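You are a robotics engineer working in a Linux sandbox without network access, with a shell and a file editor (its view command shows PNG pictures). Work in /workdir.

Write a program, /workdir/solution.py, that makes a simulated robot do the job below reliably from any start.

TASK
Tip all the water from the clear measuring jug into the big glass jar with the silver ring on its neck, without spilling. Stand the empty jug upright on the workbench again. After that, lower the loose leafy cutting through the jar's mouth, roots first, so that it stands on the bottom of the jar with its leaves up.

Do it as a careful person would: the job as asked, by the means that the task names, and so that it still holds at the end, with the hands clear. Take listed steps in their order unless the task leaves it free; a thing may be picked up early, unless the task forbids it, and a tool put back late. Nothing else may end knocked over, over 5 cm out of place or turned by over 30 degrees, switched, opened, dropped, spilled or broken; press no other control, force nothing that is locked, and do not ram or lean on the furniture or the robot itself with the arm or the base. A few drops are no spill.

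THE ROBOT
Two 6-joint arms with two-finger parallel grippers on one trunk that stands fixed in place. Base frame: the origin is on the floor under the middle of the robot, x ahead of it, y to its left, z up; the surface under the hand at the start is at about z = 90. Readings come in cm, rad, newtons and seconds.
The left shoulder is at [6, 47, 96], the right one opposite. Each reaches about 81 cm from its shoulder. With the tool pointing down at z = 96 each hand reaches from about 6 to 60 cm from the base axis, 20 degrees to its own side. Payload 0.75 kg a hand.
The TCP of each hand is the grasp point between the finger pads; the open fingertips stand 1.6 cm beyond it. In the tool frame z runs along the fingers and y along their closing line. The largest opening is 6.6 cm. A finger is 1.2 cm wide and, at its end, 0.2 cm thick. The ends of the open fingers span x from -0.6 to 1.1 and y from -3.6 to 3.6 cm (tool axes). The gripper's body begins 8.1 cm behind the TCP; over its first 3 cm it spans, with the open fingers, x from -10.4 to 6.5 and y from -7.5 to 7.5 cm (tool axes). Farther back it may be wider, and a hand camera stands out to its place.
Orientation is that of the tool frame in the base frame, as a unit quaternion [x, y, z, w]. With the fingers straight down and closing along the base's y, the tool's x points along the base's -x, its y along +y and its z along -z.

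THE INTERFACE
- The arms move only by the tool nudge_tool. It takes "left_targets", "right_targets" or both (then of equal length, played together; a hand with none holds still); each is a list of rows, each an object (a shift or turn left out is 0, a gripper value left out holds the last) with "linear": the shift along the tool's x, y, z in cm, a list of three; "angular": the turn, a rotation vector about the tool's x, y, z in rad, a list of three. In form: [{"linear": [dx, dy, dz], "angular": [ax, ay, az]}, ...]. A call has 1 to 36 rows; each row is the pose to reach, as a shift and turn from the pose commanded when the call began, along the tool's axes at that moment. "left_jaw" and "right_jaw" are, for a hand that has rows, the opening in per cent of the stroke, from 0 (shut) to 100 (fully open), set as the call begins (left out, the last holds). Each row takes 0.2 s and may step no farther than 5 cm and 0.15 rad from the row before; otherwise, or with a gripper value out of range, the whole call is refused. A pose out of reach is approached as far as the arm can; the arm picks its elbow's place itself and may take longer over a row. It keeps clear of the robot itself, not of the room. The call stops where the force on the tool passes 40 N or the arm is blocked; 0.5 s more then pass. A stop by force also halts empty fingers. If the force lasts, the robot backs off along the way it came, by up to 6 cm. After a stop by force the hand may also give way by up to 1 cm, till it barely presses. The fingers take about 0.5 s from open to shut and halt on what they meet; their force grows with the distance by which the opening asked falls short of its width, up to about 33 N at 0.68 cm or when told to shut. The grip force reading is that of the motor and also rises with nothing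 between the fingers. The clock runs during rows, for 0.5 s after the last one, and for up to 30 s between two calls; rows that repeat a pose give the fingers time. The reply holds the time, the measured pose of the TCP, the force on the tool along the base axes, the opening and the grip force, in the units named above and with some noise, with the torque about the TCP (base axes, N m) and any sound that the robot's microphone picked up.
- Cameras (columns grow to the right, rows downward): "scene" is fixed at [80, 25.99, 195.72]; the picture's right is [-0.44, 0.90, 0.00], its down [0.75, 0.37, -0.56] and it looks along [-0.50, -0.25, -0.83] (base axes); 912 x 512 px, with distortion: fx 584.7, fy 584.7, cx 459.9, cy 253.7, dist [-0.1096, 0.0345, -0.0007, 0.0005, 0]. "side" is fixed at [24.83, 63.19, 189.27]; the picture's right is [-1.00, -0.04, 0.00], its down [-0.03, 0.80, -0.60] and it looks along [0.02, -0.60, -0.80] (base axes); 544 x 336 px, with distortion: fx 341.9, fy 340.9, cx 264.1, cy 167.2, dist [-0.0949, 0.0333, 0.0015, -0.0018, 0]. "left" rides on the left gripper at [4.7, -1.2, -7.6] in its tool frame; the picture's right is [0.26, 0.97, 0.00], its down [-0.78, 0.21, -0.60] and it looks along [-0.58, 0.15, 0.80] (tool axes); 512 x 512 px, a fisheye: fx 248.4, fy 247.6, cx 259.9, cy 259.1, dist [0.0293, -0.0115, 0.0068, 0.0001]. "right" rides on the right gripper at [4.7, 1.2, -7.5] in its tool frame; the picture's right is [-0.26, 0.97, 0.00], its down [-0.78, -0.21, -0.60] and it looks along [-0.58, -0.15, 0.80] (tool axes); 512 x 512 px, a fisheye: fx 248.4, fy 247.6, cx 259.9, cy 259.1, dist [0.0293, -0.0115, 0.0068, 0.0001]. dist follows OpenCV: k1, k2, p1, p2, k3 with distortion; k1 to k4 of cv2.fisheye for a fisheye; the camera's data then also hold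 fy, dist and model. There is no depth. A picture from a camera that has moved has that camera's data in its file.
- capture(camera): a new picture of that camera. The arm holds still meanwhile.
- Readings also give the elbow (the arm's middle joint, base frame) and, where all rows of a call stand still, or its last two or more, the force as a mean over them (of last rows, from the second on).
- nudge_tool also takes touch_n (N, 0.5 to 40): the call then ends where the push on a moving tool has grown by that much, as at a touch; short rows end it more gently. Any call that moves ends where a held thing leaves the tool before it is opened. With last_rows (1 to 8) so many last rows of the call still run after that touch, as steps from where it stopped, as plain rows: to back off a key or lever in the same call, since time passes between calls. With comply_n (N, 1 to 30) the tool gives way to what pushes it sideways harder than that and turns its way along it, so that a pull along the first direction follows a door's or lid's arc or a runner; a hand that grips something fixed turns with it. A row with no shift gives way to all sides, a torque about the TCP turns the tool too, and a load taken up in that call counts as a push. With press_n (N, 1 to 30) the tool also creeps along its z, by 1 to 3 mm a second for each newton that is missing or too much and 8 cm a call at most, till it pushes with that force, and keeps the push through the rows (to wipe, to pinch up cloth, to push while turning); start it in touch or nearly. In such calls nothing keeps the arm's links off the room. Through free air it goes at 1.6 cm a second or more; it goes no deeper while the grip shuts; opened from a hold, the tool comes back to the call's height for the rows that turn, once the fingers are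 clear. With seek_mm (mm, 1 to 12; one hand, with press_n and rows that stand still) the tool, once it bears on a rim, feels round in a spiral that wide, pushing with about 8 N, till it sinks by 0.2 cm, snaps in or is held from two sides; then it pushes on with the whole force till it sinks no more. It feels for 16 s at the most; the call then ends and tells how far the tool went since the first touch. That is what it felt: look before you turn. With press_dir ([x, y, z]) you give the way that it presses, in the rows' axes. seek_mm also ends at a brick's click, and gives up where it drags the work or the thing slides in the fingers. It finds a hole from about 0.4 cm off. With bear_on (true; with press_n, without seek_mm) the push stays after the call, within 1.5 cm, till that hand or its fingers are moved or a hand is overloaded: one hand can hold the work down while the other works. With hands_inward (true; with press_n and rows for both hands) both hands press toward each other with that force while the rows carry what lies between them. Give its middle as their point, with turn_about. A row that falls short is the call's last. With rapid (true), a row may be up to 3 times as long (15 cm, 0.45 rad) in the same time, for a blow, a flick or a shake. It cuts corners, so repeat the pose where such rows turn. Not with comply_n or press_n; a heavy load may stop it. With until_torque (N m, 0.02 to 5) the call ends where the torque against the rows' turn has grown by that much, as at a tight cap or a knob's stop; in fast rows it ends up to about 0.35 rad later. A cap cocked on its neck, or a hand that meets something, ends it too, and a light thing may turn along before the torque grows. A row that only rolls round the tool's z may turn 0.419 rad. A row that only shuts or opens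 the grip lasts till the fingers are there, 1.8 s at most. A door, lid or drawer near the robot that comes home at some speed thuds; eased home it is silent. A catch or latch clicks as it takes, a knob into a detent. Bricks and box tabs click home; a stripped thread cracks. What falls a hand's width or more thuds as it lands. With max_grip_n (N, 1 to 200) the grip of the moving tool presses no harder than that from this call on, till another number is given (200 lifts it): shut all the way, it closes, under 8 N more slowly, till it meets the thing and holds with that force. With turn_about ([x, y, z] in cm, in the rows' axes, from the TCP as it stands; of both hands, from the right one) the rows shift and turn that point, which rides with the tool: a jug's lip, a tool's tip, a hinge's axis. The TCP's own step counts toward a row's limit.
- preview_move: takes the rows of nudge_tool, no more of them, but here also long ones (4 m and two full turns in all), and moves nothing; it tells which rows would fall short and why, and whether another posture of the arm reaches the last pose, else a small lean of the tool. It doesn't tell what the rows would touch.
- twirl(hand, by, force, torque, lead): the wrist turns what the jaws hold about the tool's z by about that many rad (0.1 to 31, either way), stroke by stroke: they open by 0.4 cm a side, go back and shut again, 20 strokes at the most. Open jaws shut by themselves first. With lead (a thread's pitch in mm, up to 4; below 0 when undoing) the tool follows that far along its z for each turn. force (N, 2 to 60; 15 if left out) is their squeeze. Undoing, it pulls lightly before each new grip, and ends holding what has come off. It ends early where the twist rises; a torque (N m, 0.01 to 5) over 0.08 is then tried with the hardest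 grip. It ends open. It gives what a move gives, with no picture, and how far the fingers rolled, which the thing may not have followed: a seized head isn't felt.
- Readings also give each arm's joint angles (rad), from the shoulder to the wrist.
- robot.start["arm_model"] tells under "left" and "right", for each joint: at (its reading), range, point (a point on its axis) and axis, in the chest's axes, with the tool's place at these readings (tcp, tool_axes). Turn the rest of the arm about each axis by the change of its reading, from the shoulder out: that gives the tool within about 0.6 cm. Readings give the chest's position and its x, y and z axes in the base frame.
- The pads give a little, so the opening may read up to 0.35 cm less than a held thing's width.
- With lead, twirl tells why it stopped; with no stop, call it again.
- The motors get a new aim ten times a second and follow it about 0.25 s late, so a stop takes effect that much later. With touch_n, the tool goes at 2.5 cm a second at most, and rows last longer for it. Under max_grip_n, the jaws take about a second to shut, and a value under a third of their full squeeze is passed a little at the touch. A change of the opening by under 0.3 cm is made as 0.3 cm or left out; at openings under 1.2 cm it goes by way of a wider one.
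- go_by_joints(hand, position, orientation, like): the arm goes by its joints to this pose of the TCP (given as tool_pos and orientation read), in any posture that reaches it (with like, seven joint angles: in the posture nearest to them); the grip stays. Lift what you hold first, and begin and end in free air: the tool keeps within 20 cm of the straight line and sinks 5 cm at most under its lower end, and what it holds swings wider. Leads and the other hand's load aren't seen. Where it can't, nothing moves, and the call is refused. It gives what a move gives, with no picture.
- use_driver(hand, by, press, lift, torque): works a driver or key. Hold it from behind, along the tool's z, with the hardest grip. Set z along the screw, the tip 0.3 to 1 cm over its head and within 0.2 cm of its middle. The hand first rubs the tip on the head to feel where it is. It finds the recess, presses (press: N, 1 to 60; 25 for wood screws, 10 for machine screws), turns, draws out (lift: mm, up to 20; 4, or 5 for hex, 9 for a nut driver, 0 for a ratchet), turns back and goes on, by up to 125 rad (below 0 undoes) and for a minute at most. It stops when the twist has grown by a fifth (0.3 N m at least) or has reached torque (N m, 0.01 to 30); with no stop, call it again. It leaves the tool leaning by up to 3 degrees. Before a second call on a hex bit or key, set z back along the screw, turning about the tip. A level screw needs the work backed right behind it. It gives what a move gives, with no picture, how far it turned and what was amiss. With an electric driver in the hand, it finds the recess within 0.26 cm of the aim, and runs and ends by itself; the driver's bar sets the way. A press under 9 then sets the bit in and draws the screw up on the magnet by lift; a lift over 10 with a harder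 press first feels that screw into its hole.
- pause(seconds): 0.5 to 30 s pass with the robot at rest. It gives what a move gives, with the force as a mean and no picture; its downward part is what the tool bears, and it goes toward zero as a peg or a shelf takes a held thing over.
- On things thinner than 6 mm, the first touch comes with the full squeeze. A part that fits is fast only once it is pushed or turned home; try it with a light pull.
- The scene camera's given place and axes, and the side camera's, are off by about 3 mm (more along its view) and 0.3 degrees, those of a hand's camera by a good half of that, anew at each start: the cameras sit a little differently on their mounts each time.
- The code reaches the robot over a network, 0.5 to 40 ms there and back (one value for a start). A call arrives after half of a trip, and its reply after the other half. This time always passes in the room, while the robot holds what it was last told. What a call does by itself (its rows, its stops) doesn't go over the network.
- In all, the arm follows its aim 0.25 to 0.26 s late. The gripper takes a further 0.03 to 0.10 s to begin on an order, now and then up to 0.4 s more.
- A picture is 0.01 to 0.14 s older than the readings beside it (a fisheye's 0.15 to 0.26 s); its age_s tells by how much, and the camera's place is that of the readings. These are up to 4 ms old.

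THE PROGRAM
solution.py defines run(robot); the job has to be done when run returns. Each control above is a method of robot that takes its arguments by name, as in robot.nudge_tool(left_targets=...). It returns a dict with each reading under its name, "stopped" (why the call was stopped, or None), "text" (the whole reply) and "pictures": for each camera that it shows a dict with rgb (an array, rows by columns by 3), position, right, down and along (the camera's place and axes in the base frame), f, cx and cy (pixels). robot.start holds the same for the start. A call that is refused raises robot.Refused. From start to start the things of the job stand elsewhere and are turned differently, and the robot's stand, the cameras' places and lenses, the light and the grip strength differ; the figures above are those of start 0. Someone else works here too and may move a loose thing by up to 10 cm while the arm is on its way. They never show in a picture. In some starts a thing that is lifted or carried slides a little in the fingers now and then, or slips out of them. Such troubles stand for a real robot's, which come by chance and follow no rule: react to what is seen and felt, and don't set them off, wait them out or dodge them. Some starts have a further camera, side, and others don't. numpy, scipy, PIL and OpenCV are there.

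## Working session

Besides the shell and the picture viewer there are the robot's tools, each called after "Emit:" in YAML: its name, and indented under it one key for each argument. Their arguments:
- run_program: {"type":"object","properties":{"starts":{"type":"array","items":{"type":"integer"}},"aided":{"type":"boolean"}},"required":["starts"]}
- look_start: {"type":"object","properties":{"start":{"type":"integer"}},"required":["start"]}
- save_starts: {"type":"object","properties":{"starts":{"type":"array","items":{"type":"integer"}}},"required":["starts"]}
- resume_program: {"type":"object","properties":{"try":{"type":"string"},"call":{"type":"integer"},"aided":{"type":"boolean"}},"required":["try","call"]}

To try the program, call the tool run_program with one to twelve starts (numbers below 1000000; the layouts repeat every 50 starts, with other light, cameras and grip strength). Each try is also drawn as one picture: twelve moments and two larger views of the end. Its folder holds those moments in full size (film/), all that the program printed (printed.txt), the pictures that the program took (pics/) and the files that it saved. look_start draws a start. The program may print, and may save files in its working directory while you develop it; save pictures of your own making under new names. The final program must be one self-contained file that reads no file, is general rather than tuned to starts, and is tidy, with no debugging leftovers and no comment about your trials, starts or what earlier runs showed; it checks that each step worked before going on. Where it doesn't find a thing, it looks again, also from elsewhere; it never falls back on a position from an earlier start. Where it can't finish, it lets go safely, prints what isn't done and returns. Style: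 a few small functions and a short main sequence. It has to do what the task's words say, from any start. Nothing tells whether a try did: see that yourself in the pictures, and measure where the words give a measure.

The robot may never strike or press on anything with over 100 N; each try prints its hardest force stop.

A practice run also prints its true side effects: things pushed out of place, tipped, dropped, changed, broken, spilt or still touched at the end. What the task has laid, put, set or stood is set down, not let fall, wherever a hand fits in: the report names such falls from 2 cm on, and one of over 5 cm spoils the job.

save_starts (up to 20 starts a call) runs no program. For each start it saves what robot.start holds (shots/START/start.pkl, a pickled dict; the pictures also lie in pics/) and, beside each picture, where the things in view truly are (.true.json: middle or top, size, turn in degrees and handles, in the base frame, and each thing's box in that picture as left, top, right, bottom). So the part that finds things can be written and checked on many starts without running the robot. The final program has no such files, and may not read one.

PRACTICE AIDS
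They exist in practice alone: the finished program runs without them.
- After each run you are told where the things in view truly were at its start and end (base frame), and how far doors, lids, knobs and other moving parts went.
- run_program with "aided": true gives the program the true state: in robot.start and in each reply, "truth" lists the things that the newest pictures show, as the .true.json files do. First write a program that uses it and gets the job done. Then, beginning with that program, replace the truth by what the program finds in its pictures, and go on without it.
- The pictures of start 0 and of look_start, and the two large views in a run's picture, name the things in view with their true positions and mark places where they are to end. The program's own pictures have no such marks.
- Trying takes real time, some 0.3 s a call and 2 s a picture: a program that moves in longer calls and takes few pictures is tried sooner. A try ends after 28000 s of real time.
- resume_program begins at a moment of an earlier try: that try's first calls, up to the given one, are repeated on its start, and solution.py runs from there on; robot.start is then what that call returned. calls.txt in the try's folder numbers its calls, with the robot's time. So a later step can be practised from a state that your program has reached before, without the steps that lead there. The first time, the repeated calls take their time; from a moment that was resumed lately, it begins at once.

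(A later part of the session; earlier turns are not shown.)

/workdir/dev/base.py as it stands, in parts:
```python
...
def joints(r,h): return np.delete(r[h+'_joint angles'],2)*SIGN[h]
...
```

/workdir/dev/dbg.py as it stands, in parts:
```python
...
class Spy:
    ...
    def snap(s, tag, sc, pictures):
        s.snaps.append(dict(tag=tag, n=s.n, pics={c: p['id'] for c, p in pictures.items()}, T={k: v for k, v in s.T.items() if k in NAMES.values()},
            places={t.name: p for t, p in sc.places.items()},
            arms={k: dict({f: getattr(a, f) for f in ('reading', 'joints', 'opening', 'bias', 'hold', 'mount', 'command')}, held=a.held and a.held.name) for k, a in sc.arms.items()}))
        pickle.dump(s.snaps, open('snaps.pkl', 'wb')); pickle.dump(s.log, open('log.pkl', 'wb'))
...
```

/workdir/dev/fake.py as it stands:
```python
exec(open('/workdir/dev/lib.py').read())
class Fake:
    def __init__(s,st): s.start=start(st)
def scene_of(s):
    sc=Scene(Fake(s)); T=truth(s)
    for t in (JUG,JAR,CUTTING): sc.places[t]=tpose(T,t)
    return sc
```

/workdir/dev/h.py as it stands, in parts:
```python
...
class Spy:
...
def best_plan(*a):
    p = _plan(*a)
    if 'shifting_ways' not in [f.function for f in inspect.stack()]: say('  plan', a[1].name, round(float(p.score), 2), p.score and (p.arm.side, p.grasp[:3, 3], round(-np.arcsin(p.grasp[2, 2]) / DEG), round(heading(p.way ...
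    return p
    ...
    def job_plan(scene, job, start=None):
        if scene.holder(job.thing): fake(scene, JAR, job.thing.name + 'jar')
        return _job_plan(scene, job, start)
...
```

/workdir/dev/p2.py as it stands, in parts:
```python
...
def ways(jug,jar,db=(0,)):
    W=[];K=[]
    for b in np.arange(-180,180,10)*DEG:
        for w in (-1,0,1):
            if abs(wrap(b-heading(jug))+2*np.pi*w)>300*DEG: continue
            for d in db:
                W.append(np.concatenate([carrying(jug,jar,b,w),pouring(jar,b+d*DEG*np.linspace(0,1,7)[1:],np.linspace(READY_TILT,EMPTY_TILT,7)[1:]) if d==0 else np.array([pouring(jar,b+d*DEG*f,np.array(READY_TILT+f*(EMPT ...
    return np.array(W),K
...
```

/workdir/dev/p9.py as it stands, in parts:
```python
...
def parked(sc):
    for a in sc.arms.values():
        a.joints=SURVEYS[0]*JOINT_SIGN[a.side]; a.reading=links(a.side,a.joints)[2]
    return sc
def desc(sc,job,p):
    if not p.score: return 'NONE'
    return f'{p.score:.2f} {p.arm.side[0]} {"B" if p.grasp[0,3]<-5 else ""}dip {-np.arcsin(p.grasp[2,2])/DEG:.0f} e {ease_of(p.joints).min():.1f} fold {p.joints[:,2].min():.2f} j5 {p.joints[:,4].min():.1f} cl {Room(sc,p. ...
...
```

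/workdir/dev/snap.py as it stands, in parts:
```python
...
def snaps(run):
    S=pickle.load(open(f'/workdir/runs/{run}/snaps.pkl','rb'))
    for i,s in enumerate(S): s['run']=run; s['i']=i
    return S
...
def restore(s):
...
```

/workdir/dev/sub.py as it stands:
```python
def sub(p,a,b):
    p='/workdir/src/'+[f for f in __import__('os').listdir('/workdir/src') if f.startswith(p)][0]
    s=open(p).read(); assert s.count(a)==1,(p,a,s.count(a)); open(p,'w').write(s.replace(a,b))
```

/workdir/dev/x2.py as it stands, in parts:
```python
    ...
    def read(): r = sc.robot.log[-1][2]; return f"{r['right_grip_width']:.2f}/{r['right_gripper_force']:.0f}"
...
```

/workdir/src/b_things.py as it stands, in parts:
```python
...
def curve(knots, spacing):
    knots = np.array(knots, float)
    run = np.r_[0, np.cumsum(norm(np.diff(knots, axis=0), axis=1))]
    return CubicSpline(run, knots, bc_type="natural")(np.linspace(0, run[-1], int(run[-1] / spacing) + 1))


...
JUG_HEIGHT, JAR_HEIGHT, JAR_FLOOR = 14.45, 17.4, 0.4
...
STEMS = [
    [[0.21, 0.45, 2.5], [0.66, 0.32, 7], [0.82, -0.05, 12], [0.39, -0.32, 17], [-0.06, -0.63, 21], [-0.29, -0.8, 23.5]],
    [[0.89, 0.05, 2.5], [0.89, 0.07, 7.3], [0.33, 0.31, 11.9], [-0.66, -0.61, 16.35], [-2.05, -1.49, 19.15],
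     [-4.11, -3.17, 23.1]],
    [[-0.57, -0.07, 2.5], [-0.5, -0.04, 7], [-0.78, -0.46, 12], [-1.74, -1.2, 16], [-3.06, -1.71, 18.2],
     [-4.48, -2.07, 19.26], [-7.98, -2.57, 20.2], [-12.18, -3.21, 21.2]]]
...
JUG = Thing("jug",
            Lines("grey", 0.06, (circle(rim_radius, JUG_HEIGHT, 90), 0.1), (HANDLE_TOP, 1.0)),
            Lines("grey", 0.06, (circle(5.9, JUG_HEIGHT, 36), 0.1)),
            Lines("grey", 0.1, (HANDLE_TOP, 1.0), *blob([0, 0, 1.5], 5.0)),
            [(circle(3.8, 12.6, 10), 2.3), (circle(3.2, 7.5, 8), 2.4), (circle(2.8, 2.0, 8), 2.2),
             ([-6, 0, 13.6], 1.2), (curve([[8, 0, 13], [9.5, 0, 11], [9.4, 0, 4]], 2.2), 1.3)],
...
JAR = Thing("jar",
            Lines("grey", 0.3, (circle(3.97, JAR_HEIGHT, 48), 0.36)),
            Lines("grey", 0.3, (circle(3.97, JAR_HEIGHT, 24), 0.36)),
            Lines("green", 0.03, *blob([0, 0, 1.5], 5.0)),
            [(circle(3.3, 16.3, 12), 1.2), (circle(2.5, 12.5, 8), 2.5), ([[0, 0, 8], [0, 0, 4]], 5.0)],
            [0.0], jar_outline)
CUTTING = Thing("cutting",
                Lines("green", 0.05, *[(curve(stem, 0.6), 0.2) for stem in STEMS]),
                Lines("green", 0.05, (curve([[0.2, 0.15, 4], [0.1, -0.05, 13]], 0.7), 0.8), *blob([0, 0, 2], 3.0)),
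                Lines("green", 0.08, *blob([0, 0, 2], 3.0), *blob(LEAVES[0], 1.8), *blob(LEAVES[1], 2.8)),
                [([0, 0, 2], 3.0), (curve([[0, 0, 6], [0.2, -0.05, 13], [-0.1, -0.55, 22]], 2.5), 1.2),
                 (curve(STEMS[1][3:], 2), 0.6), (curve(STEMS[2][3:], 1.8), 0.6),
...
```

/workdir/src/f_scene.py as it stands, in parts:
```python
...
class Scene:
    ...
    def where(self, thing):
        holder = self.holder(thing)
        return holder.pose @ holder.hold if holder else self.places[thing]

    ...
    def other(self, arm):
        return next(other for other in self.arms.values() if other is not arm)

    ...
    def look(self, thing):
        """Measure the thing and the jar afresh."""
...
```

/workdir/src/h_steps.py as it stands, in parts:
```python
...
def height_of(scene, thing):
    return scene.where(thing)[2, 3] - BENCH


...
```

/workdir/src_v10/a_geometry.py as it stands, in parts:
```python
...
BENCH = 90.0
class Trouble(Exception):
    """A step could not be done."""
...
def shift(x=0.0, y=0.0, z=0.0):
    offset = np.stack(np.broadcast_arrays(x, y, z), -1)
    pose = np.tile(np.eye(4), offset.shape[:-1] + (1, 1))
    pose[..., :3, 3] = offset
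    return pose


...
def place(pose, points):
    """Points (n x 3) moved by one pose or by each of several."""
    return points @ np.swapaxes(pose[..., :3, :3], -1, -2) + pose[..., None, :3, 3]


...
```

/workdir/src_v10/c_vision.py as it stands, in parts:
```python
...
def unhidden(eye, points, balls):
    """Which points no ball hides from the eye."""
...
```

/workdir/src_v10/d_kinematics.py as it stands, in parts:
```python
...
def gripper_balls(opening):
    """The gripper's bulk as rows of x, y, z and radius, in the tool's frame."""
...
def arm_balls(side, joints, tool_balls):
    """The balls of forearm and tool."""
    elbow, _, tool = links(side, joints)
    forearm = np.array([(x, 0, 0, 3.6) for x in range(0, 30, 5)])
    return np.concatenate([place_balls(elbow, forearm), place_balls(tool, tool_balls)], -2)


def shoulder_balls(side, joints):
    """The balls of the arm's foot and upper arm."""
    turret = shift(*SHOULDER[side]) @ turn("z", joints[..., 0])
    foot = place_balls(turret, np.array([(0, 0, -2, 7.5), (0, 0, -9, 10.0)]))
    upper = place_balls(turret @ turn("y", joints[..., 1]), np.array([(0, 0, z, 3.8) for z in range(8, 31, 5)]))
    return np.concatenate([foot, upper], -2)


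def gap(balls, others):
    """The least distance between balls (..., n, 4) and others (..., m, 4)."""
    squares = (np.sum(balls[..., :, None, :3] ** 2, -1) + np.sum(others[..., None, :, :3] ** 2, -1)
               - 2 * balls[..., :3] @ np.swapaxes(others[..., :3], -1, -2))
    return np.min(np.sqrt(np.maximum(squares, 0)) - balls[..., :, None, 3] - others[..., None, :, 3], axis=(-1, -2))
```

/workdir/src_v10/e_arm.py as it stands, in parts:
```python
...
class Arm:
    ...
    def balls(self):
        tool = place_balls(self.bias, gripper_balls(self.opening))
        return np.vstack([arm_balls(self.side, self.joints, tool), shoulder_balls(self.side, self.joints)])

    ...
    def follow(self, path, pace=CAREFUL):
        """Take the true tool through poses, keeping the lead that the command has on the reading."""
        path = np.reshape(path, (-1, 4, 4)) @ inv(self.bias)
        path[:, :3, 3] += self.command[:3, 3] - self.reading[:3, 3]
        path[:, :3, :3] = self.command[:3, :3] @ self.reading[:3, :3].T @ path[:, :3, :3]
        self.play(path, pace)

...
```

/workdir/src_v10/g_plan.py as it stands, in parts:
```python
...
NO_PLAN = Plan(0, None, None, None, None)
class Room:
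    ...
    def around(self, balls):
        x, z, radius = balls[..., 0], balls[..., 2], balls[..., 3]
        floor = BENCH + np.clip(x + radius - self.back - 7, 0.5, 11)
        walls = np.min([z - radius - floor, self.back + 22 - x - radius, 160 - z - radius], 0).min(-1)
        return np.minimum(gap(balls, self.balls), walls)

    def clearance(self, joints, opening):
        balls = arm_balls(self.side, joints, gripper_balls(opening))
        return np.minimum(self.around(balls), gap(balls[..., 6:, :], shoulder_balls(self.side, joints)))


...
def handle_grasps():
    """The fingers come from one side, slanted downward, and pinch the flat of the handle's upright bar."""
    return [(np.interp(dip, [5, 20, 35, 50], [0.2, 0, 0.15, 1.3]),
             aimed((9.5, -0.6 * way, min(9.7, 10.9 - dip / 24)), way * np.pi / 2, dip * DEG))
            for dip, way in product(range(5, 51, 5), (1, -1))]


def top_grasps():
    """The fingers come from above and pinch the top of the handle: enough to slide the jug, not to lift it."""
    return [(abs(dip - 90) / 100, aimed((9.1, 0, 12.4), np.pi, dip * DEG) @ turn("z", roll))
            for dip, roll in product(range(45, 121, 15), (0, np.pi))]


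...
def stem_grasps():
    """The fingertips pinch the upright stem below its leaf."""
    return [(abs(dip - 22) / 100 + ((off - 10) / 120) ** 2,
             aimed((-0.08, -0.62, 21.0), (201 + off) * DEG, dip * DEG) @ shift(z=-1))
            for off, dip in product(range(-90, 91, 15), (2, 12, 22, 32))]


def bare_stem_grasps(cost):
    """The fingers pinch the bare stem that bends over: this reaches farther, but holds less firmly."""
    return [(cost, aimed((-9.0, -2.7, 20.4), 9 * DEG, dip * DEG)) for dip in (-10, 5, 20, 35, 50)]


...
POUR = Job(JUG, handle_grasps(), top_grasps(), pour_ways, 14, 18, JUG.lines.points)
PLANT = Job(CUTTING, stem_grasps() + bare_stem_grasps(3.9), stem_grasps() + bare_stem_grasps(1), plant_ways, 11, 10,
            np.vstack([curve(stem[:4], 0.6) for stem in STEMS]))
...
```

View /workdir/pics/a.png

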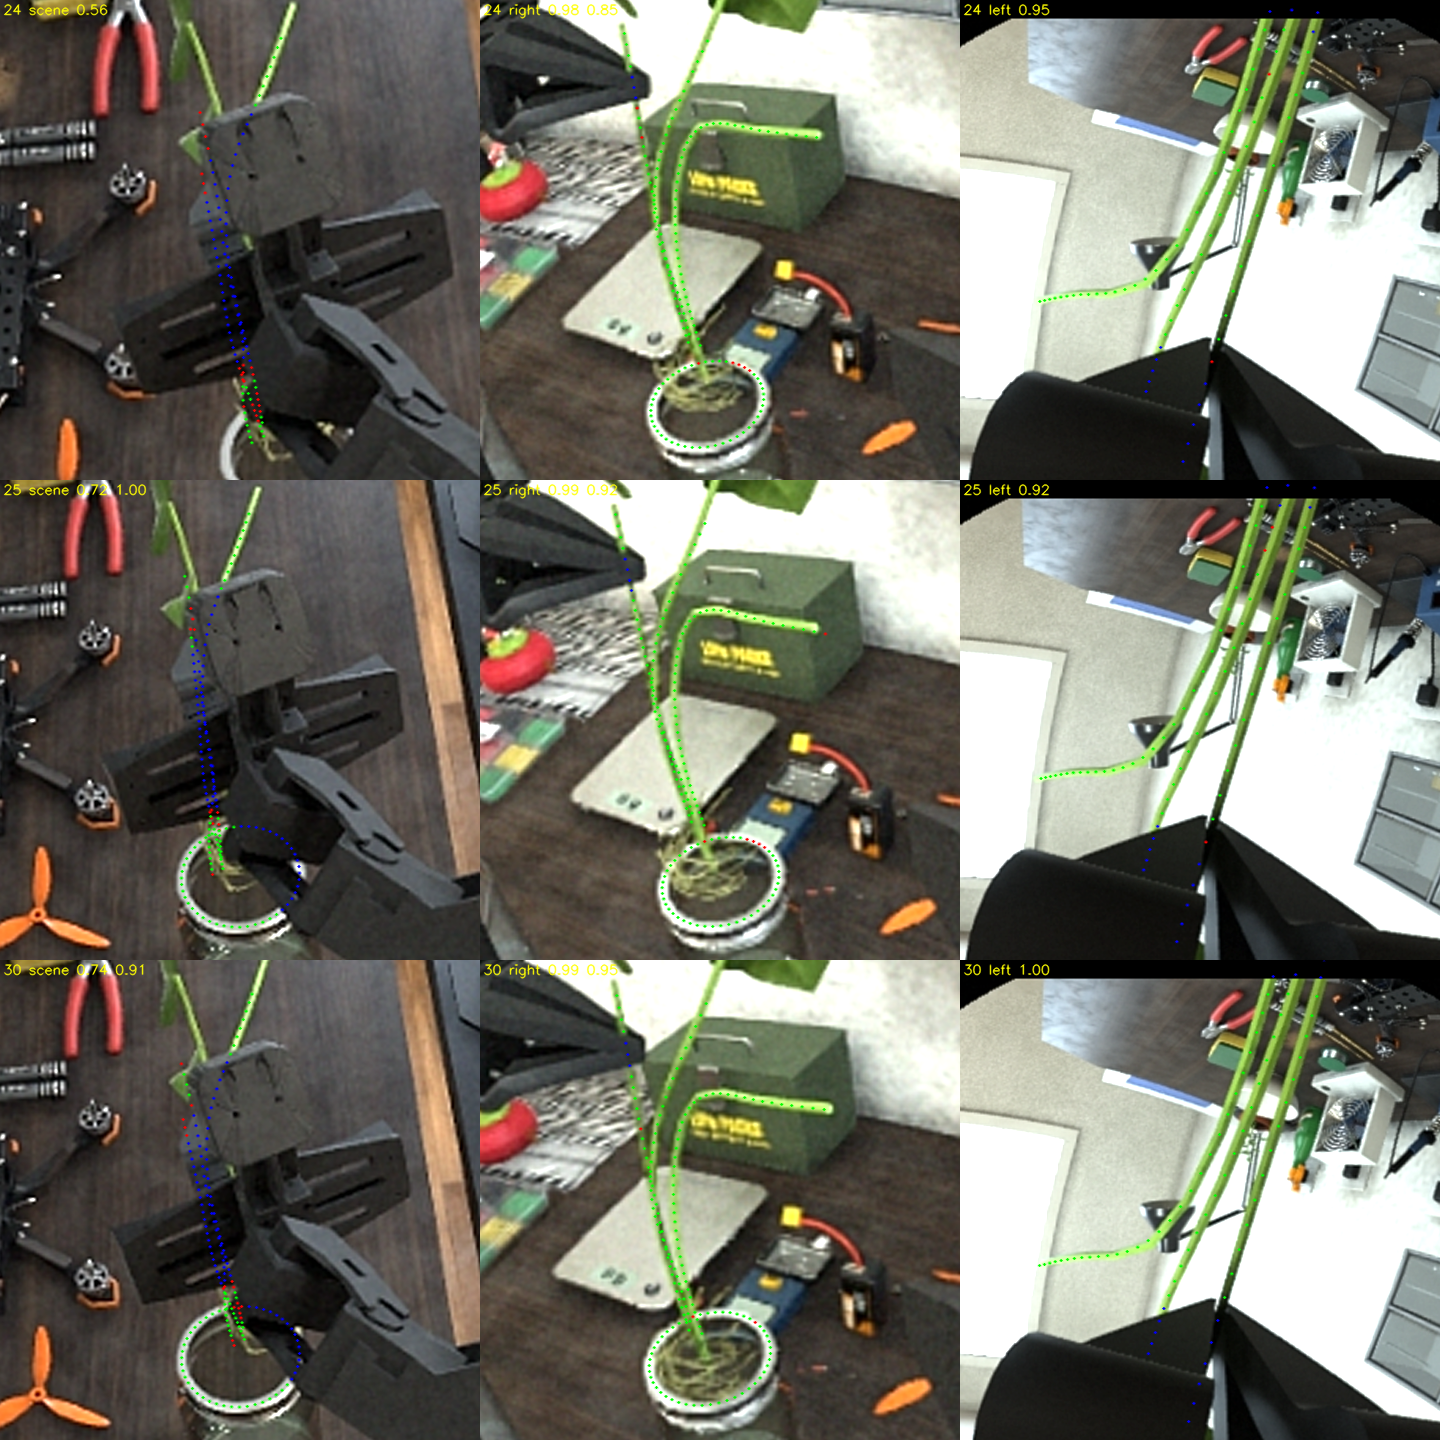

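```bash
cd /workdir && cat dev/p9.py; cat dev/slip.py | head -40; nproc
```

```text
exec(open('/workdir/dev/fake.py').read())
def parked(sc):
    for a in sc.arms.values():
        a.joints=SURVEYS[0]*JOINT_SIGN[a.side]; a.reading=links(a.side,a.joints)[2]
    return sc
def desc(sc,job,p):
    if not p.score: return 'NONE'
    return f'{p.score:.2f} {p.arm.side[0]} {"B" if p.grasp[0,3]<-5 else ""}dip {-np.arcsin(p.grasp[2,2])/DEG:.0f} e {ease_of(p.joints).min():.1f} fold {p.joints[:,2].min():.2f} j5 {p.joints[:,4].min():.1f} cl {Room(sc,p.arm.side,job.thing).clearance(p.joints,3).min():.1f}'
if __name__=='__main__':
  for s in range(30):
    sc=parked(scene_of(s)); print(s,' | '.join(desc(sc,job,job_plan(sc,job)) for job in (POUR,PLANT)))
"""Plan scores after the thing has been dropped upright somewhere along its way."""
exec(open('/workdir/dev/fake.py').read())
import sys,time
def parked(sc):
    for a in sc.arms.values():
        a.joints=SURVEYS[0]*JOINT_SIGN[a.side]; a.reading=links(a.side,a.joints)[2]
    return sc
def true_gap(thing,pose,jar):
    if thing is JUG: pts=np.vstack([circle(wall_radius(12)+.1,12,40),circle(rim_radius,14.4,40)*[.93,.93,1],HANDLE+[.5,0,0]])
    else: pts=circle(2.9,2,20)
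    return norm(place(pose,pts)[:,:2]-jar[:2,3],axis=1).min()-4.9
def cases(job,starts,step=2):
    for s in starts:
        sc=parked(scene_of(s)); p=job_plan(sc,job)
        if not p.score: continue
        for k in range(3,job.carry,step):
            pose=upright(p.way[k]); g=true_gap(job.thing,pose,sc.places[JAR])
            if g>0.3:
                sc.places[job.thing]=pose; yield s,k,g,p.way[k][2,3]-90,sc
def shifted(sc,job,score):
    ways=shifting_ways(sc,job,3*score)
    return len(ways),(best_plan(sc,job.thing,job.loose_grasps,ways,slice(0)) if ways else NO_PLAN)
if __name__=='__main__':
    job=eval(sys.argv[1]); n=bad=0
    for s,k,g,h,sc in cases(job,eval(sys.argv[2])):
        p=job_plan(sc,job); n+=1
        if p.score<.06:
            w,q=shifted(sc,job,p.score); bad+=not(p.score or q.score)
            print(s,k,f'gap {g:.1f} h {h:.0f} score {p.score:.2f} ways {w} shift {q.score:.2f}',flush=True)
    print(n,'cases',bad,'without plan')
2
```

```bash
cd /workdir && cat dev/fake.py | head -30; cat > dev/vis.py <<'E'
exec(open('/workdir/dev/p9.py').read().split("if __name__")[0])
def vis(sc,job,p):
    if not p.score: return 0
    return unhidden(sc.eye,place(p.way[job.key],job.watched),arm_balls(p.arm.side,p.joints[job.key+1],gripper_balls(1))).mean()
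if __name__=='__main__':
  for s in range(30):
    sc=parked(scene_of(s)); out=[]
    for job in POUR,PLANT:
        p=job_plan(sc,job); out.append(desc(sc,job,p)+f' VIS {vis(sc,job,p):.2f}')
    print(s,' | '.join(out))
E
time python dev/vis.py | tee /tmp/vis0.txt
```

```text
exec(open('/workdir/dev/lib.py').read())
class Fake:
    def __init__(s,st): s.start=start(st)
def scene_of(s):
    sc=Scene(Fake(s)); T=truth(s)
    for t in (JUG,JAR,CUTTING): sc.places[t]=tpose(T,t)
    return sc
0 NONE VIS 0.00 | 0.04 r dip 2 e 0.2 fold 0.78 j5 0.3 cl 1.6 VIS 1.00
1 0.11 l dip 5 e 0.1 fold 0.75 j5 0.4 cl 2.9 VIS 1.00 | 0.38 r dip 2 e 0.8 fold 1.17 j5 0.5 cl 1.8 VIS 1.00
2 0.84 l dip 15 e 0.9 fold 1.18 j5 0.5 cl 4.4 VIS 0.73 | 0.60 r dip 12 e 0.7 fold 1.09 j5 0.5 cl 2.5 VIS 1.00
3 0.46 l dip 30 e 0.7 fold 1.14 j5 0.4 cl 5.9 VIS 0.18 | 0.36 r dip 12 e 0.7 fold 1.09 j5 0.6 cl 2.6 VIS 1.00
4 0.82 l dip 30 e 1.0 fold 1.21 j5 0.5 cl 6.7 VIS 0.53 | 0.61 r dip 12 e 0.8 fold 1.11 j5 0.5 cl 2.5 VIS 1.00
5 0.90 l dip 15 e 1.0 fold 1.19 j5 0.7 cl 4.4 VIS 0.81 | 0.70 r dip 12 e 0.9 fold 1.16 j5 0.5 cl 2.5 VIS 1.00
6 0.14 l dip 45 e 0.6 fold 1.03 j5 0.8 cl 1.8 VIS 0.84 | 0.82 r dip 12 e 1.0 fold 1.21 j5 0.5 cl 2.5 VIS 1.00
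7 0.81 l dip 5 e 1.0 fold 1.20 j5 0.6 cl 2.9 VIS 1.00 | 0.19 r dip 2 e 0.5 fold 1.01 j5 0.4 cl 1.6 VIS 1.00
8 0.15 l dip 45 e 0.4 fold 0.93 j5 0.7 cl 6.8 VIS 0.92 | 0.75 r dip 22 e 1.0 fold 1.20 j5 0.6 cl 3.0 VIS 1.00
9 0.65 l dip 35 e 0.9 fold 1.15 j5 0.5 cl 7.1 VIS 0.36 | 0.00 l Bdip 35 e 0.2 fold 0.80 j5 0.7 cl 4.6 VIS 1.00
10 0.22 l dip 50 e 0.8 fold 1.22 j5 0.5 cl 6.6 VIS 0.82 | 0.18 r dip 2 e 0.4 fold 0.96 j5 0.5 cl 1.6 VIS 1.00
11 0.64 l dip 35 e 0.8 fold 1.45 j5 0.5 cl 5.7 VIS 0.00 | 0.39 r dip 12 e 0.6 fold 1.06 j5 0.5 cl 2.6 VIS 1.00
12 0.42 l dip 5 e 0.5 fold 1.09 j5 0.4 cl 2.9 VIS 0.57 | 0.37 r dip 2 e 0.9 fold 1.20 j5 0.5 cl 2.0 VIS 1.00
13 0.60 l dip 35 e 1.0 fold 1.33 j5 0.5 cl 6.6 VIS 0.54 | 0.10 r dip 2 e 0.2 fold 0.84 j5 0.4 cl 1.9 VIS 1.00
14 0.18 l dip 50 e 0.7 fold 1.19 j5 0.6 cl 6.6 VIS 0.16 | 0.05 r dip 12 e 0.1 fold 0.92 j5 0.6 cl 2.2 VIS 1.00
15 0.44 l dip 35 e 0.5 fold 1.07 j5 0.4 cl 3.9 VIS 0.57 | 0.39 r dip 2 e 0.8 fold 1.13 j5 0.5 cl 1.8 VIS 1.00
16 0.58 r dip 35 e 0.9 fold 1.21 j5 0.5 cl 2.1 VIS 0.74 | 0.91 r dip 22 e 1.0 fold 1.20 j5 0.9 cl 3.0 VIS 1.00
17 0.76 l dip 35 e 1.0 fold 1.60 j5 0.5 cl 3.5 VIS 0.47 | 0.43 r dip 12 e 0.5 fold 1.01 j5 0.4 cl 2.5 VIS 1.00
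18 0.22 l dip 50 e 0.8 fold 1.21 j5 0.5 cl 6.6 VIS 0.61 | 0.51 r dip 12 e 0.6 fold 1.04 j5 0.4 cl 2.5 VIS 1.00
19 0.37 l dip 30 e 0.5 fold 0.99 j5 0.4 cl 2.4 VIS 0.77 | 0.21 l dip 2 e 0.4 fold 1.01 j5 0.4 cl 1.7 VIS 1.00
20 0.69 l dip 20 e 0.7 fold 1.16 j5 0.7 cl 5.1 VIS 0.71 | 0.28 r dip 2 e 0.6 fold 1.06 j5 0.5 cl 1.7 VIS 1.00
21 0.90 l dip 15 e 1.1 fold 1.24 j5 0.7 cl 4.4 VIS 0.28 | 0.44 l dip 12 e 0.5 fold 1.02 j5 0.4 cl 2.5 VIS 0.76
22 0.74 l dip 5 e 0.9 fold 1.17 j5 0.6 cl 2.9 VIS 1.00 | 0.41 r dip 12 e 0.7 fold 1.08 j5 0.5 cl 2.5 VIS 1.00
23 0.57 l dip 40 e 1.1 fold 1.25 j5 0.5 cl 2.5 VIS 0.07 | 0.84 r dip 12 e 1.0 fold 1.21 j5 0.6 cl 2.5 VIS 1.00
24 0.64 l dip 20 e 0.7 fold 1.21 j5 0.6 cl 4.6 VIS 1.00 | 0.17 r dip 2 e 0.4 fold 0.94 j5 0.3 cl 1.6 VIS 0.42
25 0.86 l dip 10 e 1.0 fold 1.20 j5 0.7 cl 3.6 VIS 0.61 | 0.54 r dip 12 e 1.0 fold 1.21 j5 0.5 cl 2.5 VIS 1.00
26 NONE VIS 0.00 | 0.07 r dip 2 e 0.2 fold 0.79 j5 0.3 cl 1.9 VIS 1.00
27 0.55 l dip 35 e 0.6 fold 1.42 j5 0.5 cl 7.3 VIS 0.52 | 0.78 r dip 12 e 0.9 fold 1.17 j5 0.5 cl 2.5 VIS 1.00
28 0.77 l dip 35 e 1.1 fold 1.45 j5 0.5 cl 5.2 VIS 0.77 | 0.28 l dip 2 e 0.6 fold 1.03 j5 0.7 cl 1.7 VIS 1.00
29 NONE VIS 0.00 | 0.78 r dip 12 e 0.9 fold 1.18 j5 0.5 cl 2.5 VIS 0.36
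real	0m7.116s
user	0m6.301s
sys	0m0.737s
```

```bash
cd /workdir && cat > dev/mo2.py <<'E'
import re,glob,numpy as np
R=[]
for f in sorted(glob.glob('runs/0[2-9]*/log.txt')):
    if int(f[5:8])<26: continue
    E=[];S=[];U=[]
    for l in open(f):
        m=re.search(r' plant jar.*cut/s:(-?[\d.]+)\*([\d.]+).*true \[(.*?)\] err \[(.*?)\]',l)
        if not m: continue
        t=[float(x) for x in m[3].split()]; e=[float(x) for x in m[4].split()]
        if t[2]>16: E.append(np.hypot(*e[:2])); S.append(float(m[2])); U.append(float(m[1]))
    if E: R.append((np.mean(S),np.mean(U),np.mean(E),max(E),len(E),f[5:-8]))
R.sort()
for r in R[:22]: print('shown %.2f sup %.2f err mean %.2f max %.2f looks %d %s'%r)
A=np.array([r[:5] for r in R]); print(len(A))
for lo,hi in (0,.45),(.45,.65),(.65,.85),(.85,1.1):
    m=(A[:,0]>=lo)&(A[:,0]<hi); print(lo,hi,m.sum(),A[m,2:].mean(0).round(2))
E
python dev/mo2.py
```

```text
shown 0.10 sup 1.00 err mean 0.28 max 0.50 looks 8 040_start116
shown 0.10 sup 0.97 err mean 0.34 max 0.64 looks 36 039_start116
shown 0.38 sup 0.62 err mean 1.48 max 2.30 looks 9 042_start150
shown 0.50 sup 0.95 err mean 0.17 max 0.30 looks 4 040_start124
shown 0.53 sup 0.71 err mean 0.14 max 0.18 looks 4 034_start63
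shown 0.53 sup 0.97 err mean 0.12 max 0.17 looks 4 035_start105
shown 0.55 sup 0.70 err mean 0.25 max 0.42 looks 4 032_start63
shown 0.57 sup 0.98 err mean 0.13 max 0.22 looks 4 034_start75
shown 0.58 sup 0.93 err mean 0.06 max 0.10 looks 4 034_start74
shown 0.70 sup 1.00 err mean 0.10 max 0.17 looks 4 040_start125
shown 0.73 sup 0.99 err mean 0.06 max 0.10 looks 4 039_start113
shown 0.74 sup 0.94 err mean 0.24 max 0.49 looks 8 040_start127
shown 0.80 sup 0.97 err mean 0.16 max 0.26 looks 4 035_start102
shown 0.80 sup 0.99 err mean 0.15 max 0.21 looks 4 035_start111
shown 0.80 sup 0.90 err mean 0.14 max 0.19 looks 3 034_start70
shown 0.90 sup 0.93 err mean 0.19 max 0.27 looks 4 039_start118
shown 0.90 sup 0.98 err mean 0.07 max 0.14 looks 4 038_start36
shown 0.90 sup 0.98 err mean 0.18 max 0.26 looks 4 032_start67
shown 0.90 sup 0.99 err mean 0.13 max 0.18 looks 4 040_start126
shown 1.00 sup 0.81 err mean 0.30 max 0.36 looks 4 039_start119
shown 1.00 sup 0.84 err mean 0.21 max 0.29 looks 4 038_start32
shown 1.00 sup 0.86 err mean 0.13 max 0.16 looks 4 032_start68
40
0 0.45 3 [ 0.7   1.15 17.67]
0.45 0.65 6 [0.15 0.23 4.  ]
0.65 0.85 6 [0.14 0.23 4.5 ]
0.85 1.1 25 [0.15 0.22 4.24]
```

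```bash
cd /workdir && grep -n "plan cutting" runs/040_start116/log.txt runs/039_start116/log.txt; grep " plant jar" runs/040_start116/log.txt | head -3 | cut -c1-150; cat > dev/t116.py <<'E'
exec(open('/workdir/dev/snap.py').read())
S=snaps('040_start116'); i=[s['i'] for s in S if s['tag']=='plant'][1]
sc,P=restore(S[i]); l=P['left']['rgb']; r=P['right']['rgb']
cv2.imwrite('pics/a.png',np.hstack([P['scene']['rgb'],l,r])[...,::-1])
pts=place(sc.where(CUTTING),PLANT.watched)
for k,a in sc.arms.items(): print(k,a.held and a.held.name,unhidden(sc.eye,pts,a.balls()).mean(), unhidden(sc.eye,pts,arm_balls(k,a.joints,gripper_balls(1))).mean())
E
python dev/t116.py
```

```text
runs/040_start116/log.txt:25:  plan cutting 0.91 ('right', array([ 0.5 ,  0.1 , 21.37]), 22, 163)
runs/040_start116/log.txt:31:  plan cutting 0.95 ('right', array([ 0.48, -0.05, 21.53]), 22, 155)
runs/039_start116/log.txt:27:  plan cutting 0.91 ('right', array([ 0.5 ,  0.1 , 21.37]), 22, 164)
runs/039_start116/log.txt:33:  plan cutting 0.95 ('right', array([ 0.5 , -0.03, 21.45]), 22, 155)
25 n189 t270 plant jar/s:0.00*0.1 jar/l:0.94*1.0 cut/s:1.00*0.1 cut/l:0.99*0.6 cut/r:0.97*0.5 ev 1.6 | tilt 1 true [-0.43  0.89 20.47] err [ 0.14 -0.3
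26 n196 t278 plant jar/l:0.97*1.0 cut/s:1.00*0.1 cut/l:1.00*0.7 cut/r:0.97*0.5 ev 1.7 | tilt 1 true [-0.14  0.27 19.47] err [ 0.22 -0.45 -0.23] was [ 
27 n203 t286 plant jar/l:0.97*1.0 cut/s:1.00*0.1 cut/l:1.00*0.7 cut/r:1.00*0.5 ev 1.8 | tilt 0 true [-0.05  0.12 18.1 ] err [ 0.05 -0.26 -0.05] was [ 
left None 1.0 1.0
right cutting 0.0 0.0
```

View /workdir/pics/a.png

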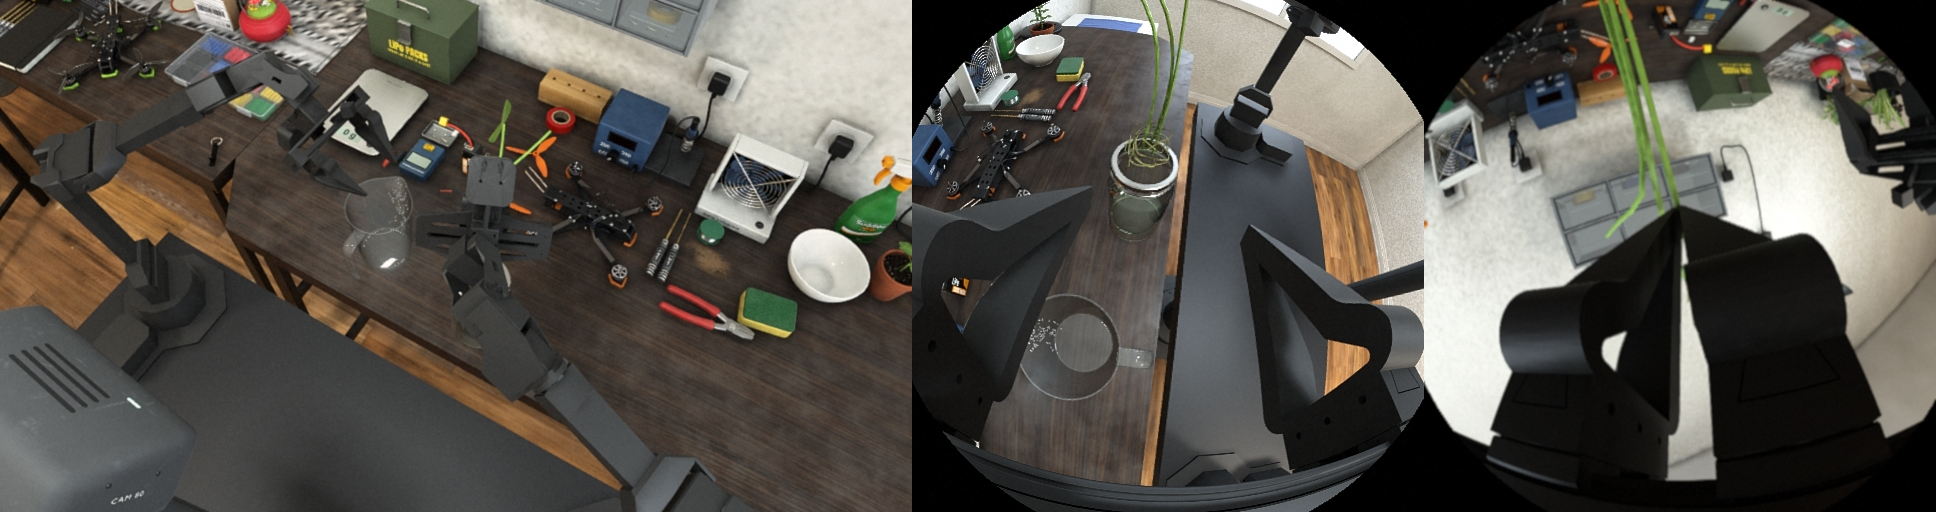

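```bash
cd /workdir && cat > dev/mo3.py <<'E'
import re,glob,numpy as np
R=[]
for f in sorted(glob.glob('runs/0[2-9]*/log.txt')):
    if int(f[5:8])<24: continue
    E=[];S=[];J=[];T=[]
    for l in open(f):
        m=re.search(r' pour (.*)tilt (\d+) true \[(.*?)\] err \[(.*?)\]',l)
        if not m or not 40<int(m[2])<70: continue
        g=lambda k:float((re.search(k+r':-?[\d.]+\*([\d.]+)',m[1]) or [0,0])[1])
        e=[float(x) for x in m[4].split()]
        E.append(np.linalg.norm(e)); S.append(g('jug/s')); J.append(g('jar/s'))
    if E: R.append((np.mean(S),np.mean(J),E[-1],max(E),len(E),f[5:-8]))
R.sort(key=lambda r:r[0]*r[1])
for r in R[:14]: print('jug shown %.2f jar shown %.2f err last %.2f max %.2f looks %d %s'%r)
print(); 
for r in sorted(R,key=lambda r:-r[2])[:8]: print('jug shown %.2f jar shown %.2f err last %.2f max %.2f looks %d %s'%r)
A=np.array([r[:5] for r in R]); print(len(A)); v=A[:,0]*A[:,1]
for lo,hi in (0,.3),(.3,.5),(.5,.7),(.7,1.1):
    m=(v>=lo)&(v<hi); print(lo,hi,m.sum(),A[m,2:].mean(0).round(2))
E
python dev/mo3.py
```

```text
jug shown 0.45 jar shown 0.17 err last 0.18 max 1.51 looks 4 032_start68
jug shown 0.35 jar shown 0.25 err last 0.31 max 0.37 looks 2 039_start118
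jug shown 0.50 jar shown 0.30 err last 0.20 max 0.34 looks 2 039_start120
jug shown 0.45 jar shown 0.40 err last 0.26 max 0.29 looks 2 034_start73
jug shown 0.40 jar shown 0.45 err last 0.29 max 0.29 looks 2 040_start123
jug shown 0.55 jar shown 0.40 err last 0.42 max 0.64 looks 2 035_start111
jug shown 0.65 jar shown 0.35 err last 0.24 max 0.65 looks 2 039_start116
jug shown 0.65 jar shown 0.35 err last 0.46 max 0.46 looks 2 040_start116
jug shown 0.60 jar shown 0.47 err last 0.65 max 0.65 looks 3 025_start57
jug shown 0.33 jar shown 0.90 err last 0.11 max 0.77 looks 3 032_start65
jug shown 0.35 jar shown 1.00 err last 0.30 max 0.30 looks 2 035_start108
jug shown 0.70 jar shown 0.55 err last 0.60 max 0.73 looks 2 025_start59
jug shown 0.55 jar shown 0.70 err last 0.61 max 0.61 looks 2 039_start113
jug shown 0.65 jar shown 0.60 err last 0.47 max 0.47 looks 2 039_start114

jug shown 0.60 jar shown 1.00 err last 2.14 max 2.14 looks 6 032_start63
jug shown 0.60 jar shown 1.00 err last 1.01 max 1.01 looks 2 034_start63
jug shown 0.75 jar shown 1.00 err last 0.90 max 0.90 looks 2 040_start129
jug shown 0.47 jar shown 1.00 err last 0.85 max 0.85 looks 4 025_start52
jug shown 0.75 jar shown 1.00 err last 0.71 max 0.90 looks 2 039_start112
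jug shown 0.80 jar shown 1.00 err last 0.71 max 0.71 looks 2 039_start121
jug shown 0.50 jar shown 0.80 err last 0.66 max 0.69 looks 2 039_start115
jug shown 0.60 jar shown 0.47 err last 0.65 max 0.65 looks 3 025_start57
53
0 0.3 9 [0.34 0.58 2.33]
0.3 0.5 11 [0.45 0.66 2.55]
0.5 0.7 17 [0.47 0.58 2.41]
0.7 1.1 16 [0.41 0.55 2.25]
```

```bash
cd /workdir && python - <<'E'
import sys; sys.path.insert(0,'dev')
from sub import sub
sub('g','''def best_plan(scene, thing, grasps, ways, free):
    """The best arm, grasp and way for the thing; grasps and ways are given as (cost, poses).

    The thing itself has to be clear of the room in the slice `free` of its way. Grasps that were tried cost more.
    """
    holder, best = scene.holder(thing), NO_PLAN
    grasps = [(0, inv(holder.hold))] if holder else grasps
''','''def watched_points(scene, job, way):
    return np.vstack([place(scene.places[JAR], JAR.lines.points), place(way[job.key], job.watched)])


def best_plan(scene, job, ways):
    """The best arm, grasp and way for a job; grasps and ways are given as (cost, poses). Tried grasps cost more."""
    thing, holder, best = job.thing, scene.holder(job.thing), NO_PLAN
    grasps = [(0, inv(holder.hold))] if holder else job.grasps
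''')
sub('g','''            clear = min(room.clearance(joints[w, g], 3.0).min(), room.around(load[free]).min(initial=9) + 1,
                        gap(load, shoulder_balls(arm.side, joints[w, g, 1:])).min())
            score = bound[w, g] * np.interp(clear, [-0.5, -0.4, 1.5] if holder else [-0.4, 0.6, 2.5], [0, 0.05, 1])
''','''            clear = min(room.clearance(joints[w, g], 3.0).min(), room.around(load[1:job.carry]).min(initial=9) + 1,
                        gap(load, shoulder_balls(arm.side, joints[w, g, 1:])).min())
            hiding = arm_balls(arm.side, joints[w, g, 1 + job.key], gripper_balls(1))
            shown = unhidden(scene.eye, watched_points(scene, job, ways[w][1]), hiding).mean()
            score = (bound[w, g] * np.interp(shown, [0.4, 0.9], [job.blind, 1])
                     * np.interp(clear, [-0.5, -0.4, 1.5] if holder else [-0.4, 0.6, 2.5], [0, 0.05, 1]))
''')
sub('g','''# A way reaches the jar after `carry` poses. At pose `key`, the other hand's camera has to see the points `watched`.
Job = namedtuple("Job", "thing grasps loose_grasps ways carry key watched")
POUR = Job(JUG, handle_grasps(), top_grasps(), pour_ways, 14, 18, JUG.lines.points)
PLANT = Job(CUTTING, stem_grasps() + bare_stem_grasps(3.9), stem_grasps() + bare_stem_grasps(1), plant_ways, 11, 10,
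            np.vstack([curve(stem[:4], 0.6) for stem in STEMS]))
''','''# A way reaches the jar after `carry` poses. At pose `key`, the cameras have to see the points `watched`;
# a plan that hides them from the fixed camera keeps the share `blind` of its score.
Job = namedtuple("Job", "thing grasps loose_grasps ways carry key watched blind")
POUR = Job(JUG, handle_grasps(), top_grasps(), pour_ways, 14, 18, JUG.lines.points, 1.0)
PLANT = Job(CUTTING, stem_grasps() + bare_stem_grasps(3.9), stem_grasps() + bare_stem_grasps(1), plant_ways, 11, 10,
            np.vstack([curve(stem[:4], 0.6) for stem in STEMS]), 0.2)
''')
sub('g','''    ways = job.ways(scene.where(job.thing) if start is None else start, scene.places[JAR])
    return best_plan(scene, job.thing, job.grasps, ways, slice(1, job.carry))
''','''    return best_plan(scene, job, job.ways(scene.where(job.thing) if start is None else start, scene.places[JAR]))
''')
sub('h','''    plan = best_plan(scene, job.thing, job.loose_grasps, ways, slice(0)) if ways else NO_PLAN
''','''    plan = best_plan(scene, job._replace(grasps=job.loose_grasps, carry=0, key=0, blind=1), ways) if ways else NO_PLAN
''')
sub('h','''    other = scene.other(plan.arm)
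    points = np.vstack([place(scene.places[JAR], JAR.lines.points), place(plan.way[job.key], job.watched)])
''','''    other, points = scene.other(plan.arm), watched_points(scene, job, plan.way)
''')
sub('h','''    back = max((shift(z=up) @ trail[:nearest + 1][::-1] for up in (1.5, 0)),
''','''    sunk = max(arm.spot[2, 3] - (trail[0] @ arm.hold)[2, 3], 0)
    back = max((shift(z=up) @ trail[:nearest + 1][::-1] for up in (1.5 + sunk, sunk)),
''')
sub('h','''        arm.spot, arm.trail = end @ arm.hold, [end]
        arm.follow(shift(z=height) @ end, (1.0, 0.03))
        if height > 2:
            scene.look(CUTTING)
''','''        arm.follow(shift(z=height) @ end, (1.0, 0.03))
        if height > 2:
            scene.look(CUTTING)
        if height_of(scene, CUTTING) > JAR_HEIGHT - 2:
            raise Trouble("the cutting does not go down into the jar")
        arm.spot, arm.trail = shift(z=BENCH + JAR_FLOOR - (end @ arm.hold)[2, 3]) @ end @ arm.hold, [end]
''')
E
sed -i "s/say('  plan', a\[1\].name/say('  plan', a[1].thing.name/" dev/h.py
grep -n -A16 "^def lower_into_jar" src/h_steps.py
cat > dev/vis2.py <<'E'
exec(open('/workdir/dev/p9.py').read().split("if __name__")[0])
import glob,json
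eyes=np.array([json.load(open(f))['position'] for f in sorted(glob.glob('runs/03[2-9]*/pics/000_scene.json')+glob.glob('runs/04[01]*/pics/000_scene.json'))])
print(len(eyes)); print(eyes[np.argsort(eyes[:,0])][::5].round())
def vis(sc,job,p):
    if not p.score: return 0
    return unhidden(sc.eye,watched_points(sc,job,p.way),arm_balls(p.arm.side,p.joints[job.key+1],gripper_balls(1))).mean()
rng=np.random.default_rng(0); A=[]
for s in range(30):
    sc=parked(scene_of(s))
    for e in [sc.eye]+list(eyes[rng.choice(len(eyes),5)]):
        sc.eye=e; p0=job_plan(sc,PLANT._replace(blind=1)); p=job_plan(sc,PLANT); v0,v=vis(sc,PLANT,p0),vis(sc,PLANT,p); A.append((v0,v))
        if v0<.75: print(s,e.round(),desc(sc,PLANT,p0),f'V {v0:.2f} ->',desc(sc,PLANT,p),f'V {v:.2f}')
A=np.array(A); print((A<.6).mean(0))
E
time python dev/vis2.py
```

```text
240:def lower_into_jar(scene, arm):
241-    """Go straight down from the mouth; further looks correct only the height."""
242-    entry = upright(scene.where(CUTTING)) @ inv(arm.hold)
243-    for height in 13, 6, 1.5:
244-        end = shift(z=BENCH + JAR_FLOOR - (entry @ arm.hold)[2, 3]) @ entry
245-        arm.follow(shift(z=height) @ end, (1.0, 0.03))
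246-        if height > 2:
247-            scene.look(CUTTING)
248-        if height_of(scene, CUTTING) > JAR_HEIGHT - 2:
249-            raise Trouble("the cutting does not go down into the jar")
250-        arm.spot, arm.trail = shift(z=BENCH + JAR_FLOOR - (end @ arm.hold)[2, 3]) @ end @ arm.hold, [end]
251-    set_down(scene, arm, arm.upthrust)
252-
253-
254-def plant(scene):
255-    """Stand the cutting on the jar's floor, unless it is there already, and see that it stays."""
256-    survey(scene, [JAR, CUTTING])
67
[[-18.  59. 219.]
 [-12.  64. 177.]
 [ -4. -41. 191.]
 [ 15. -65. 181.]
 [ 27.  73. 223.]
 [ 33.  62. 191.]
 [ 46.  64. 182.]
 [ 52.  62. 184.]
 [ 57.  81. 213.]
 [ 60.  74. 177.]
 [ 63.  65. 182.]
 [ 68.  67. 170.]
 [ 79.  60. 172.]
 [ 83. 104. 181.]]
0 [ -3. -37. 193.] 0.04 r dip 2 e 0.2 fold 0.78 j5 0.3 cl 1.6 V 0.01 -> 0.02 r dip 2 e 0.1 fold 0.76 j5 0.3 cl 1.6 V 0.57
0 [-13. -30. 193.] 0.04 r dip 2 e 0.2 fold 0.78 j5 0.3 cl 1.6 V 0.39 -> 0.02 r dip 2 e 0.1 fold 0.76 j5 0.3 cl 1.6 V 0.60
0 [ -8. -62. 220.] 0.04 r dip 2 e 0.2 fold 0.78 j5 0.3 cl 1.6 V 0.18 -> 0.01 r dip 2 e 0.1 fold 0.76 j5 0.3 cl 1.6 V 0.50
1 [ 21. -59. 188.] 0.38 r dip 2 e 0.8 fold 1.17 j5 0.5 cl 1.8 V 0.07 -> 0.16 r dip 12 e 0.3 fold 0.91 j5 0.5 cl 2.6 V 0.66
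4 [ -4. -41. 191.] 0.61 r dip 12 e 0.8 fold 1.11 j5 0.5 cl 2.5 V 0.60 -> 0.32 r dip 12 e 0.8 fold 1.11 j5 0.5 cl 2.5 V 0.60
5 [-13. -30. 193.] 0.70 r dip 12 e 0.9 fold 1.16 j5 0.5 cl 2.5 V 0.18 -> 0.65 r dip 12 e 0.8 fold 1.14 j5 0.5 cl 2.5 V 0.90
6 [ -3. -37. 193.] 0.82 r dip 12 e 1.0 fold 1.21 j5 0.5 cl 2.5 V 0.17 -> 0.45 r dip 12 e 0.6 fold 1.05 j5 0.4 cl 2.5 V 0.84
6 [ 21. -59. 188.] 0.82 r dip 12 e 1.0 fold 1.21 j5 0.5 cl 2.5 V 0.69 -> 0.71 r dip 12 e 0.9 fold 1.16 j5 0.6 cl 2.5 V 0.85
8 [ -4. -41. 191.] 0.75 r dip 22 e 1.0 fold 1.20 j5 0.6 cl 3.0 V 0.14 -> 0.66 r dip 22 e 0.9 fold 1.18 j5 0.8 cl 3.0 V 0.93
8 [ -4. -41. 191.] 0.75 r dip 22 e 1.0 fold 1.20 j5 0.6 cl 3.0 V 0.14 -> 0.66 r dip 22 e 0.9 fold 1.18 j5 0.8 cl 3.0 V 0.93
9 [  4.  60. 180.] 0.00 l Bdip 35 e 0.2 fold 0.80 j5 0.7 cl 4.6 V 0.60 -> 0.00 l Bdip 35 e 0.2 fold 0.80 j5 0.7 cl 4.3 V 1.00
12 [ -3. -37. 193.] 0.37 r dip 2 e 0.9 fold 1.20 j5 0.5 cl 2.0 V 0.42 -> 0.17 r dip 2 e 0.5 fold 1.01 j5 0.8 cl 1.9 V 0.83
13 [-13. -30. 193.] 0.10 r dip 2 e 0.2 fold 0.84 j5 0.4 cl 1.9 V 0.56 -> 0.05 r dip 2 e 0.2 fold 0.84 j5 0.4 cl 1.9 V 0.56
13 [ -3. -37. 193.] 0.10 r dip 2 e 0.2 fold 0.84 j5 0.4 cl 1.9 V 0.53 -> 0.04 r dip 2 e 0.2 fold 0.84 j5 0.4 cl 1.9 V 0.53
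16 [-13. -30. 193.] 0.91 r dip 22 e 1.0 fold 1.20 j5 0.9 cl 3.0 V 0.06 -> 0.85 r dip 22 e 1.3 fold 1.29 j5 0.7 cl 3.0 V 0.99
18 [ 11. -71. 222.] 0.51 r dip 12 e 0.6 fold 1.04 j5 0.4 cl 2.5 V 0.13 -> 0.26 r dip 2 e 0.6 fold 1.06 j5 0.7 cl 1.9 V 0.92
19 [  4.  60. 180.] 0.21 l dip 2 e 0.4 fold 1.01 j5 0.4 cl 1.7 V 0.73 -> 0.15 l dip 2 e 0.4 fold 1.01 j5 0.4 cl 1.7 V 0.73
20 [ 15. -65. 181.] 0.28 r dip 2 e 0.6 fold 1.06 j5 0.5 cl 1.7 V 0.06 -> 0.13 r dip 2 e 0.6 fold 1.06 j5 0.5 cl 2.1 V 0.69
21 [ -5.  61. 176.] 0.44 l dip 12 e 0.5 fold 1.02 j5 0.4 cl 2.5 V 0.69 -> 0.34 l dip 12 e 0.5 fold 0.99 j5 0.5 cl 2.2 V 0.85
21 [ -3.  54. 184.] 0.44 l dip 12 e 0.5 fold 1.02 j5 0.4 cl 2.5 V 0.56 -> 0.28 l dip 12 e 0.5 fold 0.99 j5 0.5 cl 2.2 V 0.75
22 [ 53. -61. 186.] 0.41 r dip 12 e 0.7 fold 1.08 j5 0.5 cl 2.5 V 0.66 -> 0.38 r dip 12 e 0.7 fold 1.10 j5 0.5 cl 2.5 V 1.00
23 [ 11. -71. 222.] 0.84 r dip 12 e 1.0 fold 1.21 j5 0.6 cl 2.5 V 0.57 -> 0.54 r dip 12 e 0.7 fold 1.08 j5 0.9 cl 2.5 V 0.84
24 [ 64. -81. 213.] 0.17 r dip 2 e 0.4 fold 0.94 j5 0.3 cl 1.6 V 0.65 -> 0.15 r dip 2 e 0.3 fold 0.91 j5 0.4 cl 1.7 V 1.00
25 [ -4. -41. 191.] 0.54 r dip 12 e 1.0 fold 1.21 j5 0.5 cl 2.5 V 0.13 -> 0.30 r dip 12 e 0.5 fold 1.00 j5 0.5 cl 2.5 V 0.92
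27 [-13. -30. 193.] 0.78 r dip 12 e 0.9 fold 1.17 j5 0.5 cl 2.5 V 0.13 -> 0.73 r dip 12 e 0.9 fold 1.17 j5 0.5 cl 2.5 V 0.96
29 [-26. -56. 214.] 0.78 r dip 12 e 0.9 fold 1.18 j5 0.5 cl 2.5 V 0.62 -> 0.42 r dip 12 e 0.9 fold 1.18 j5 0.5 cl 2.5 V 0.62
[0.1  0.02]
real	0m30.090s
user	0m27.443s
sys	0m2.826s
```

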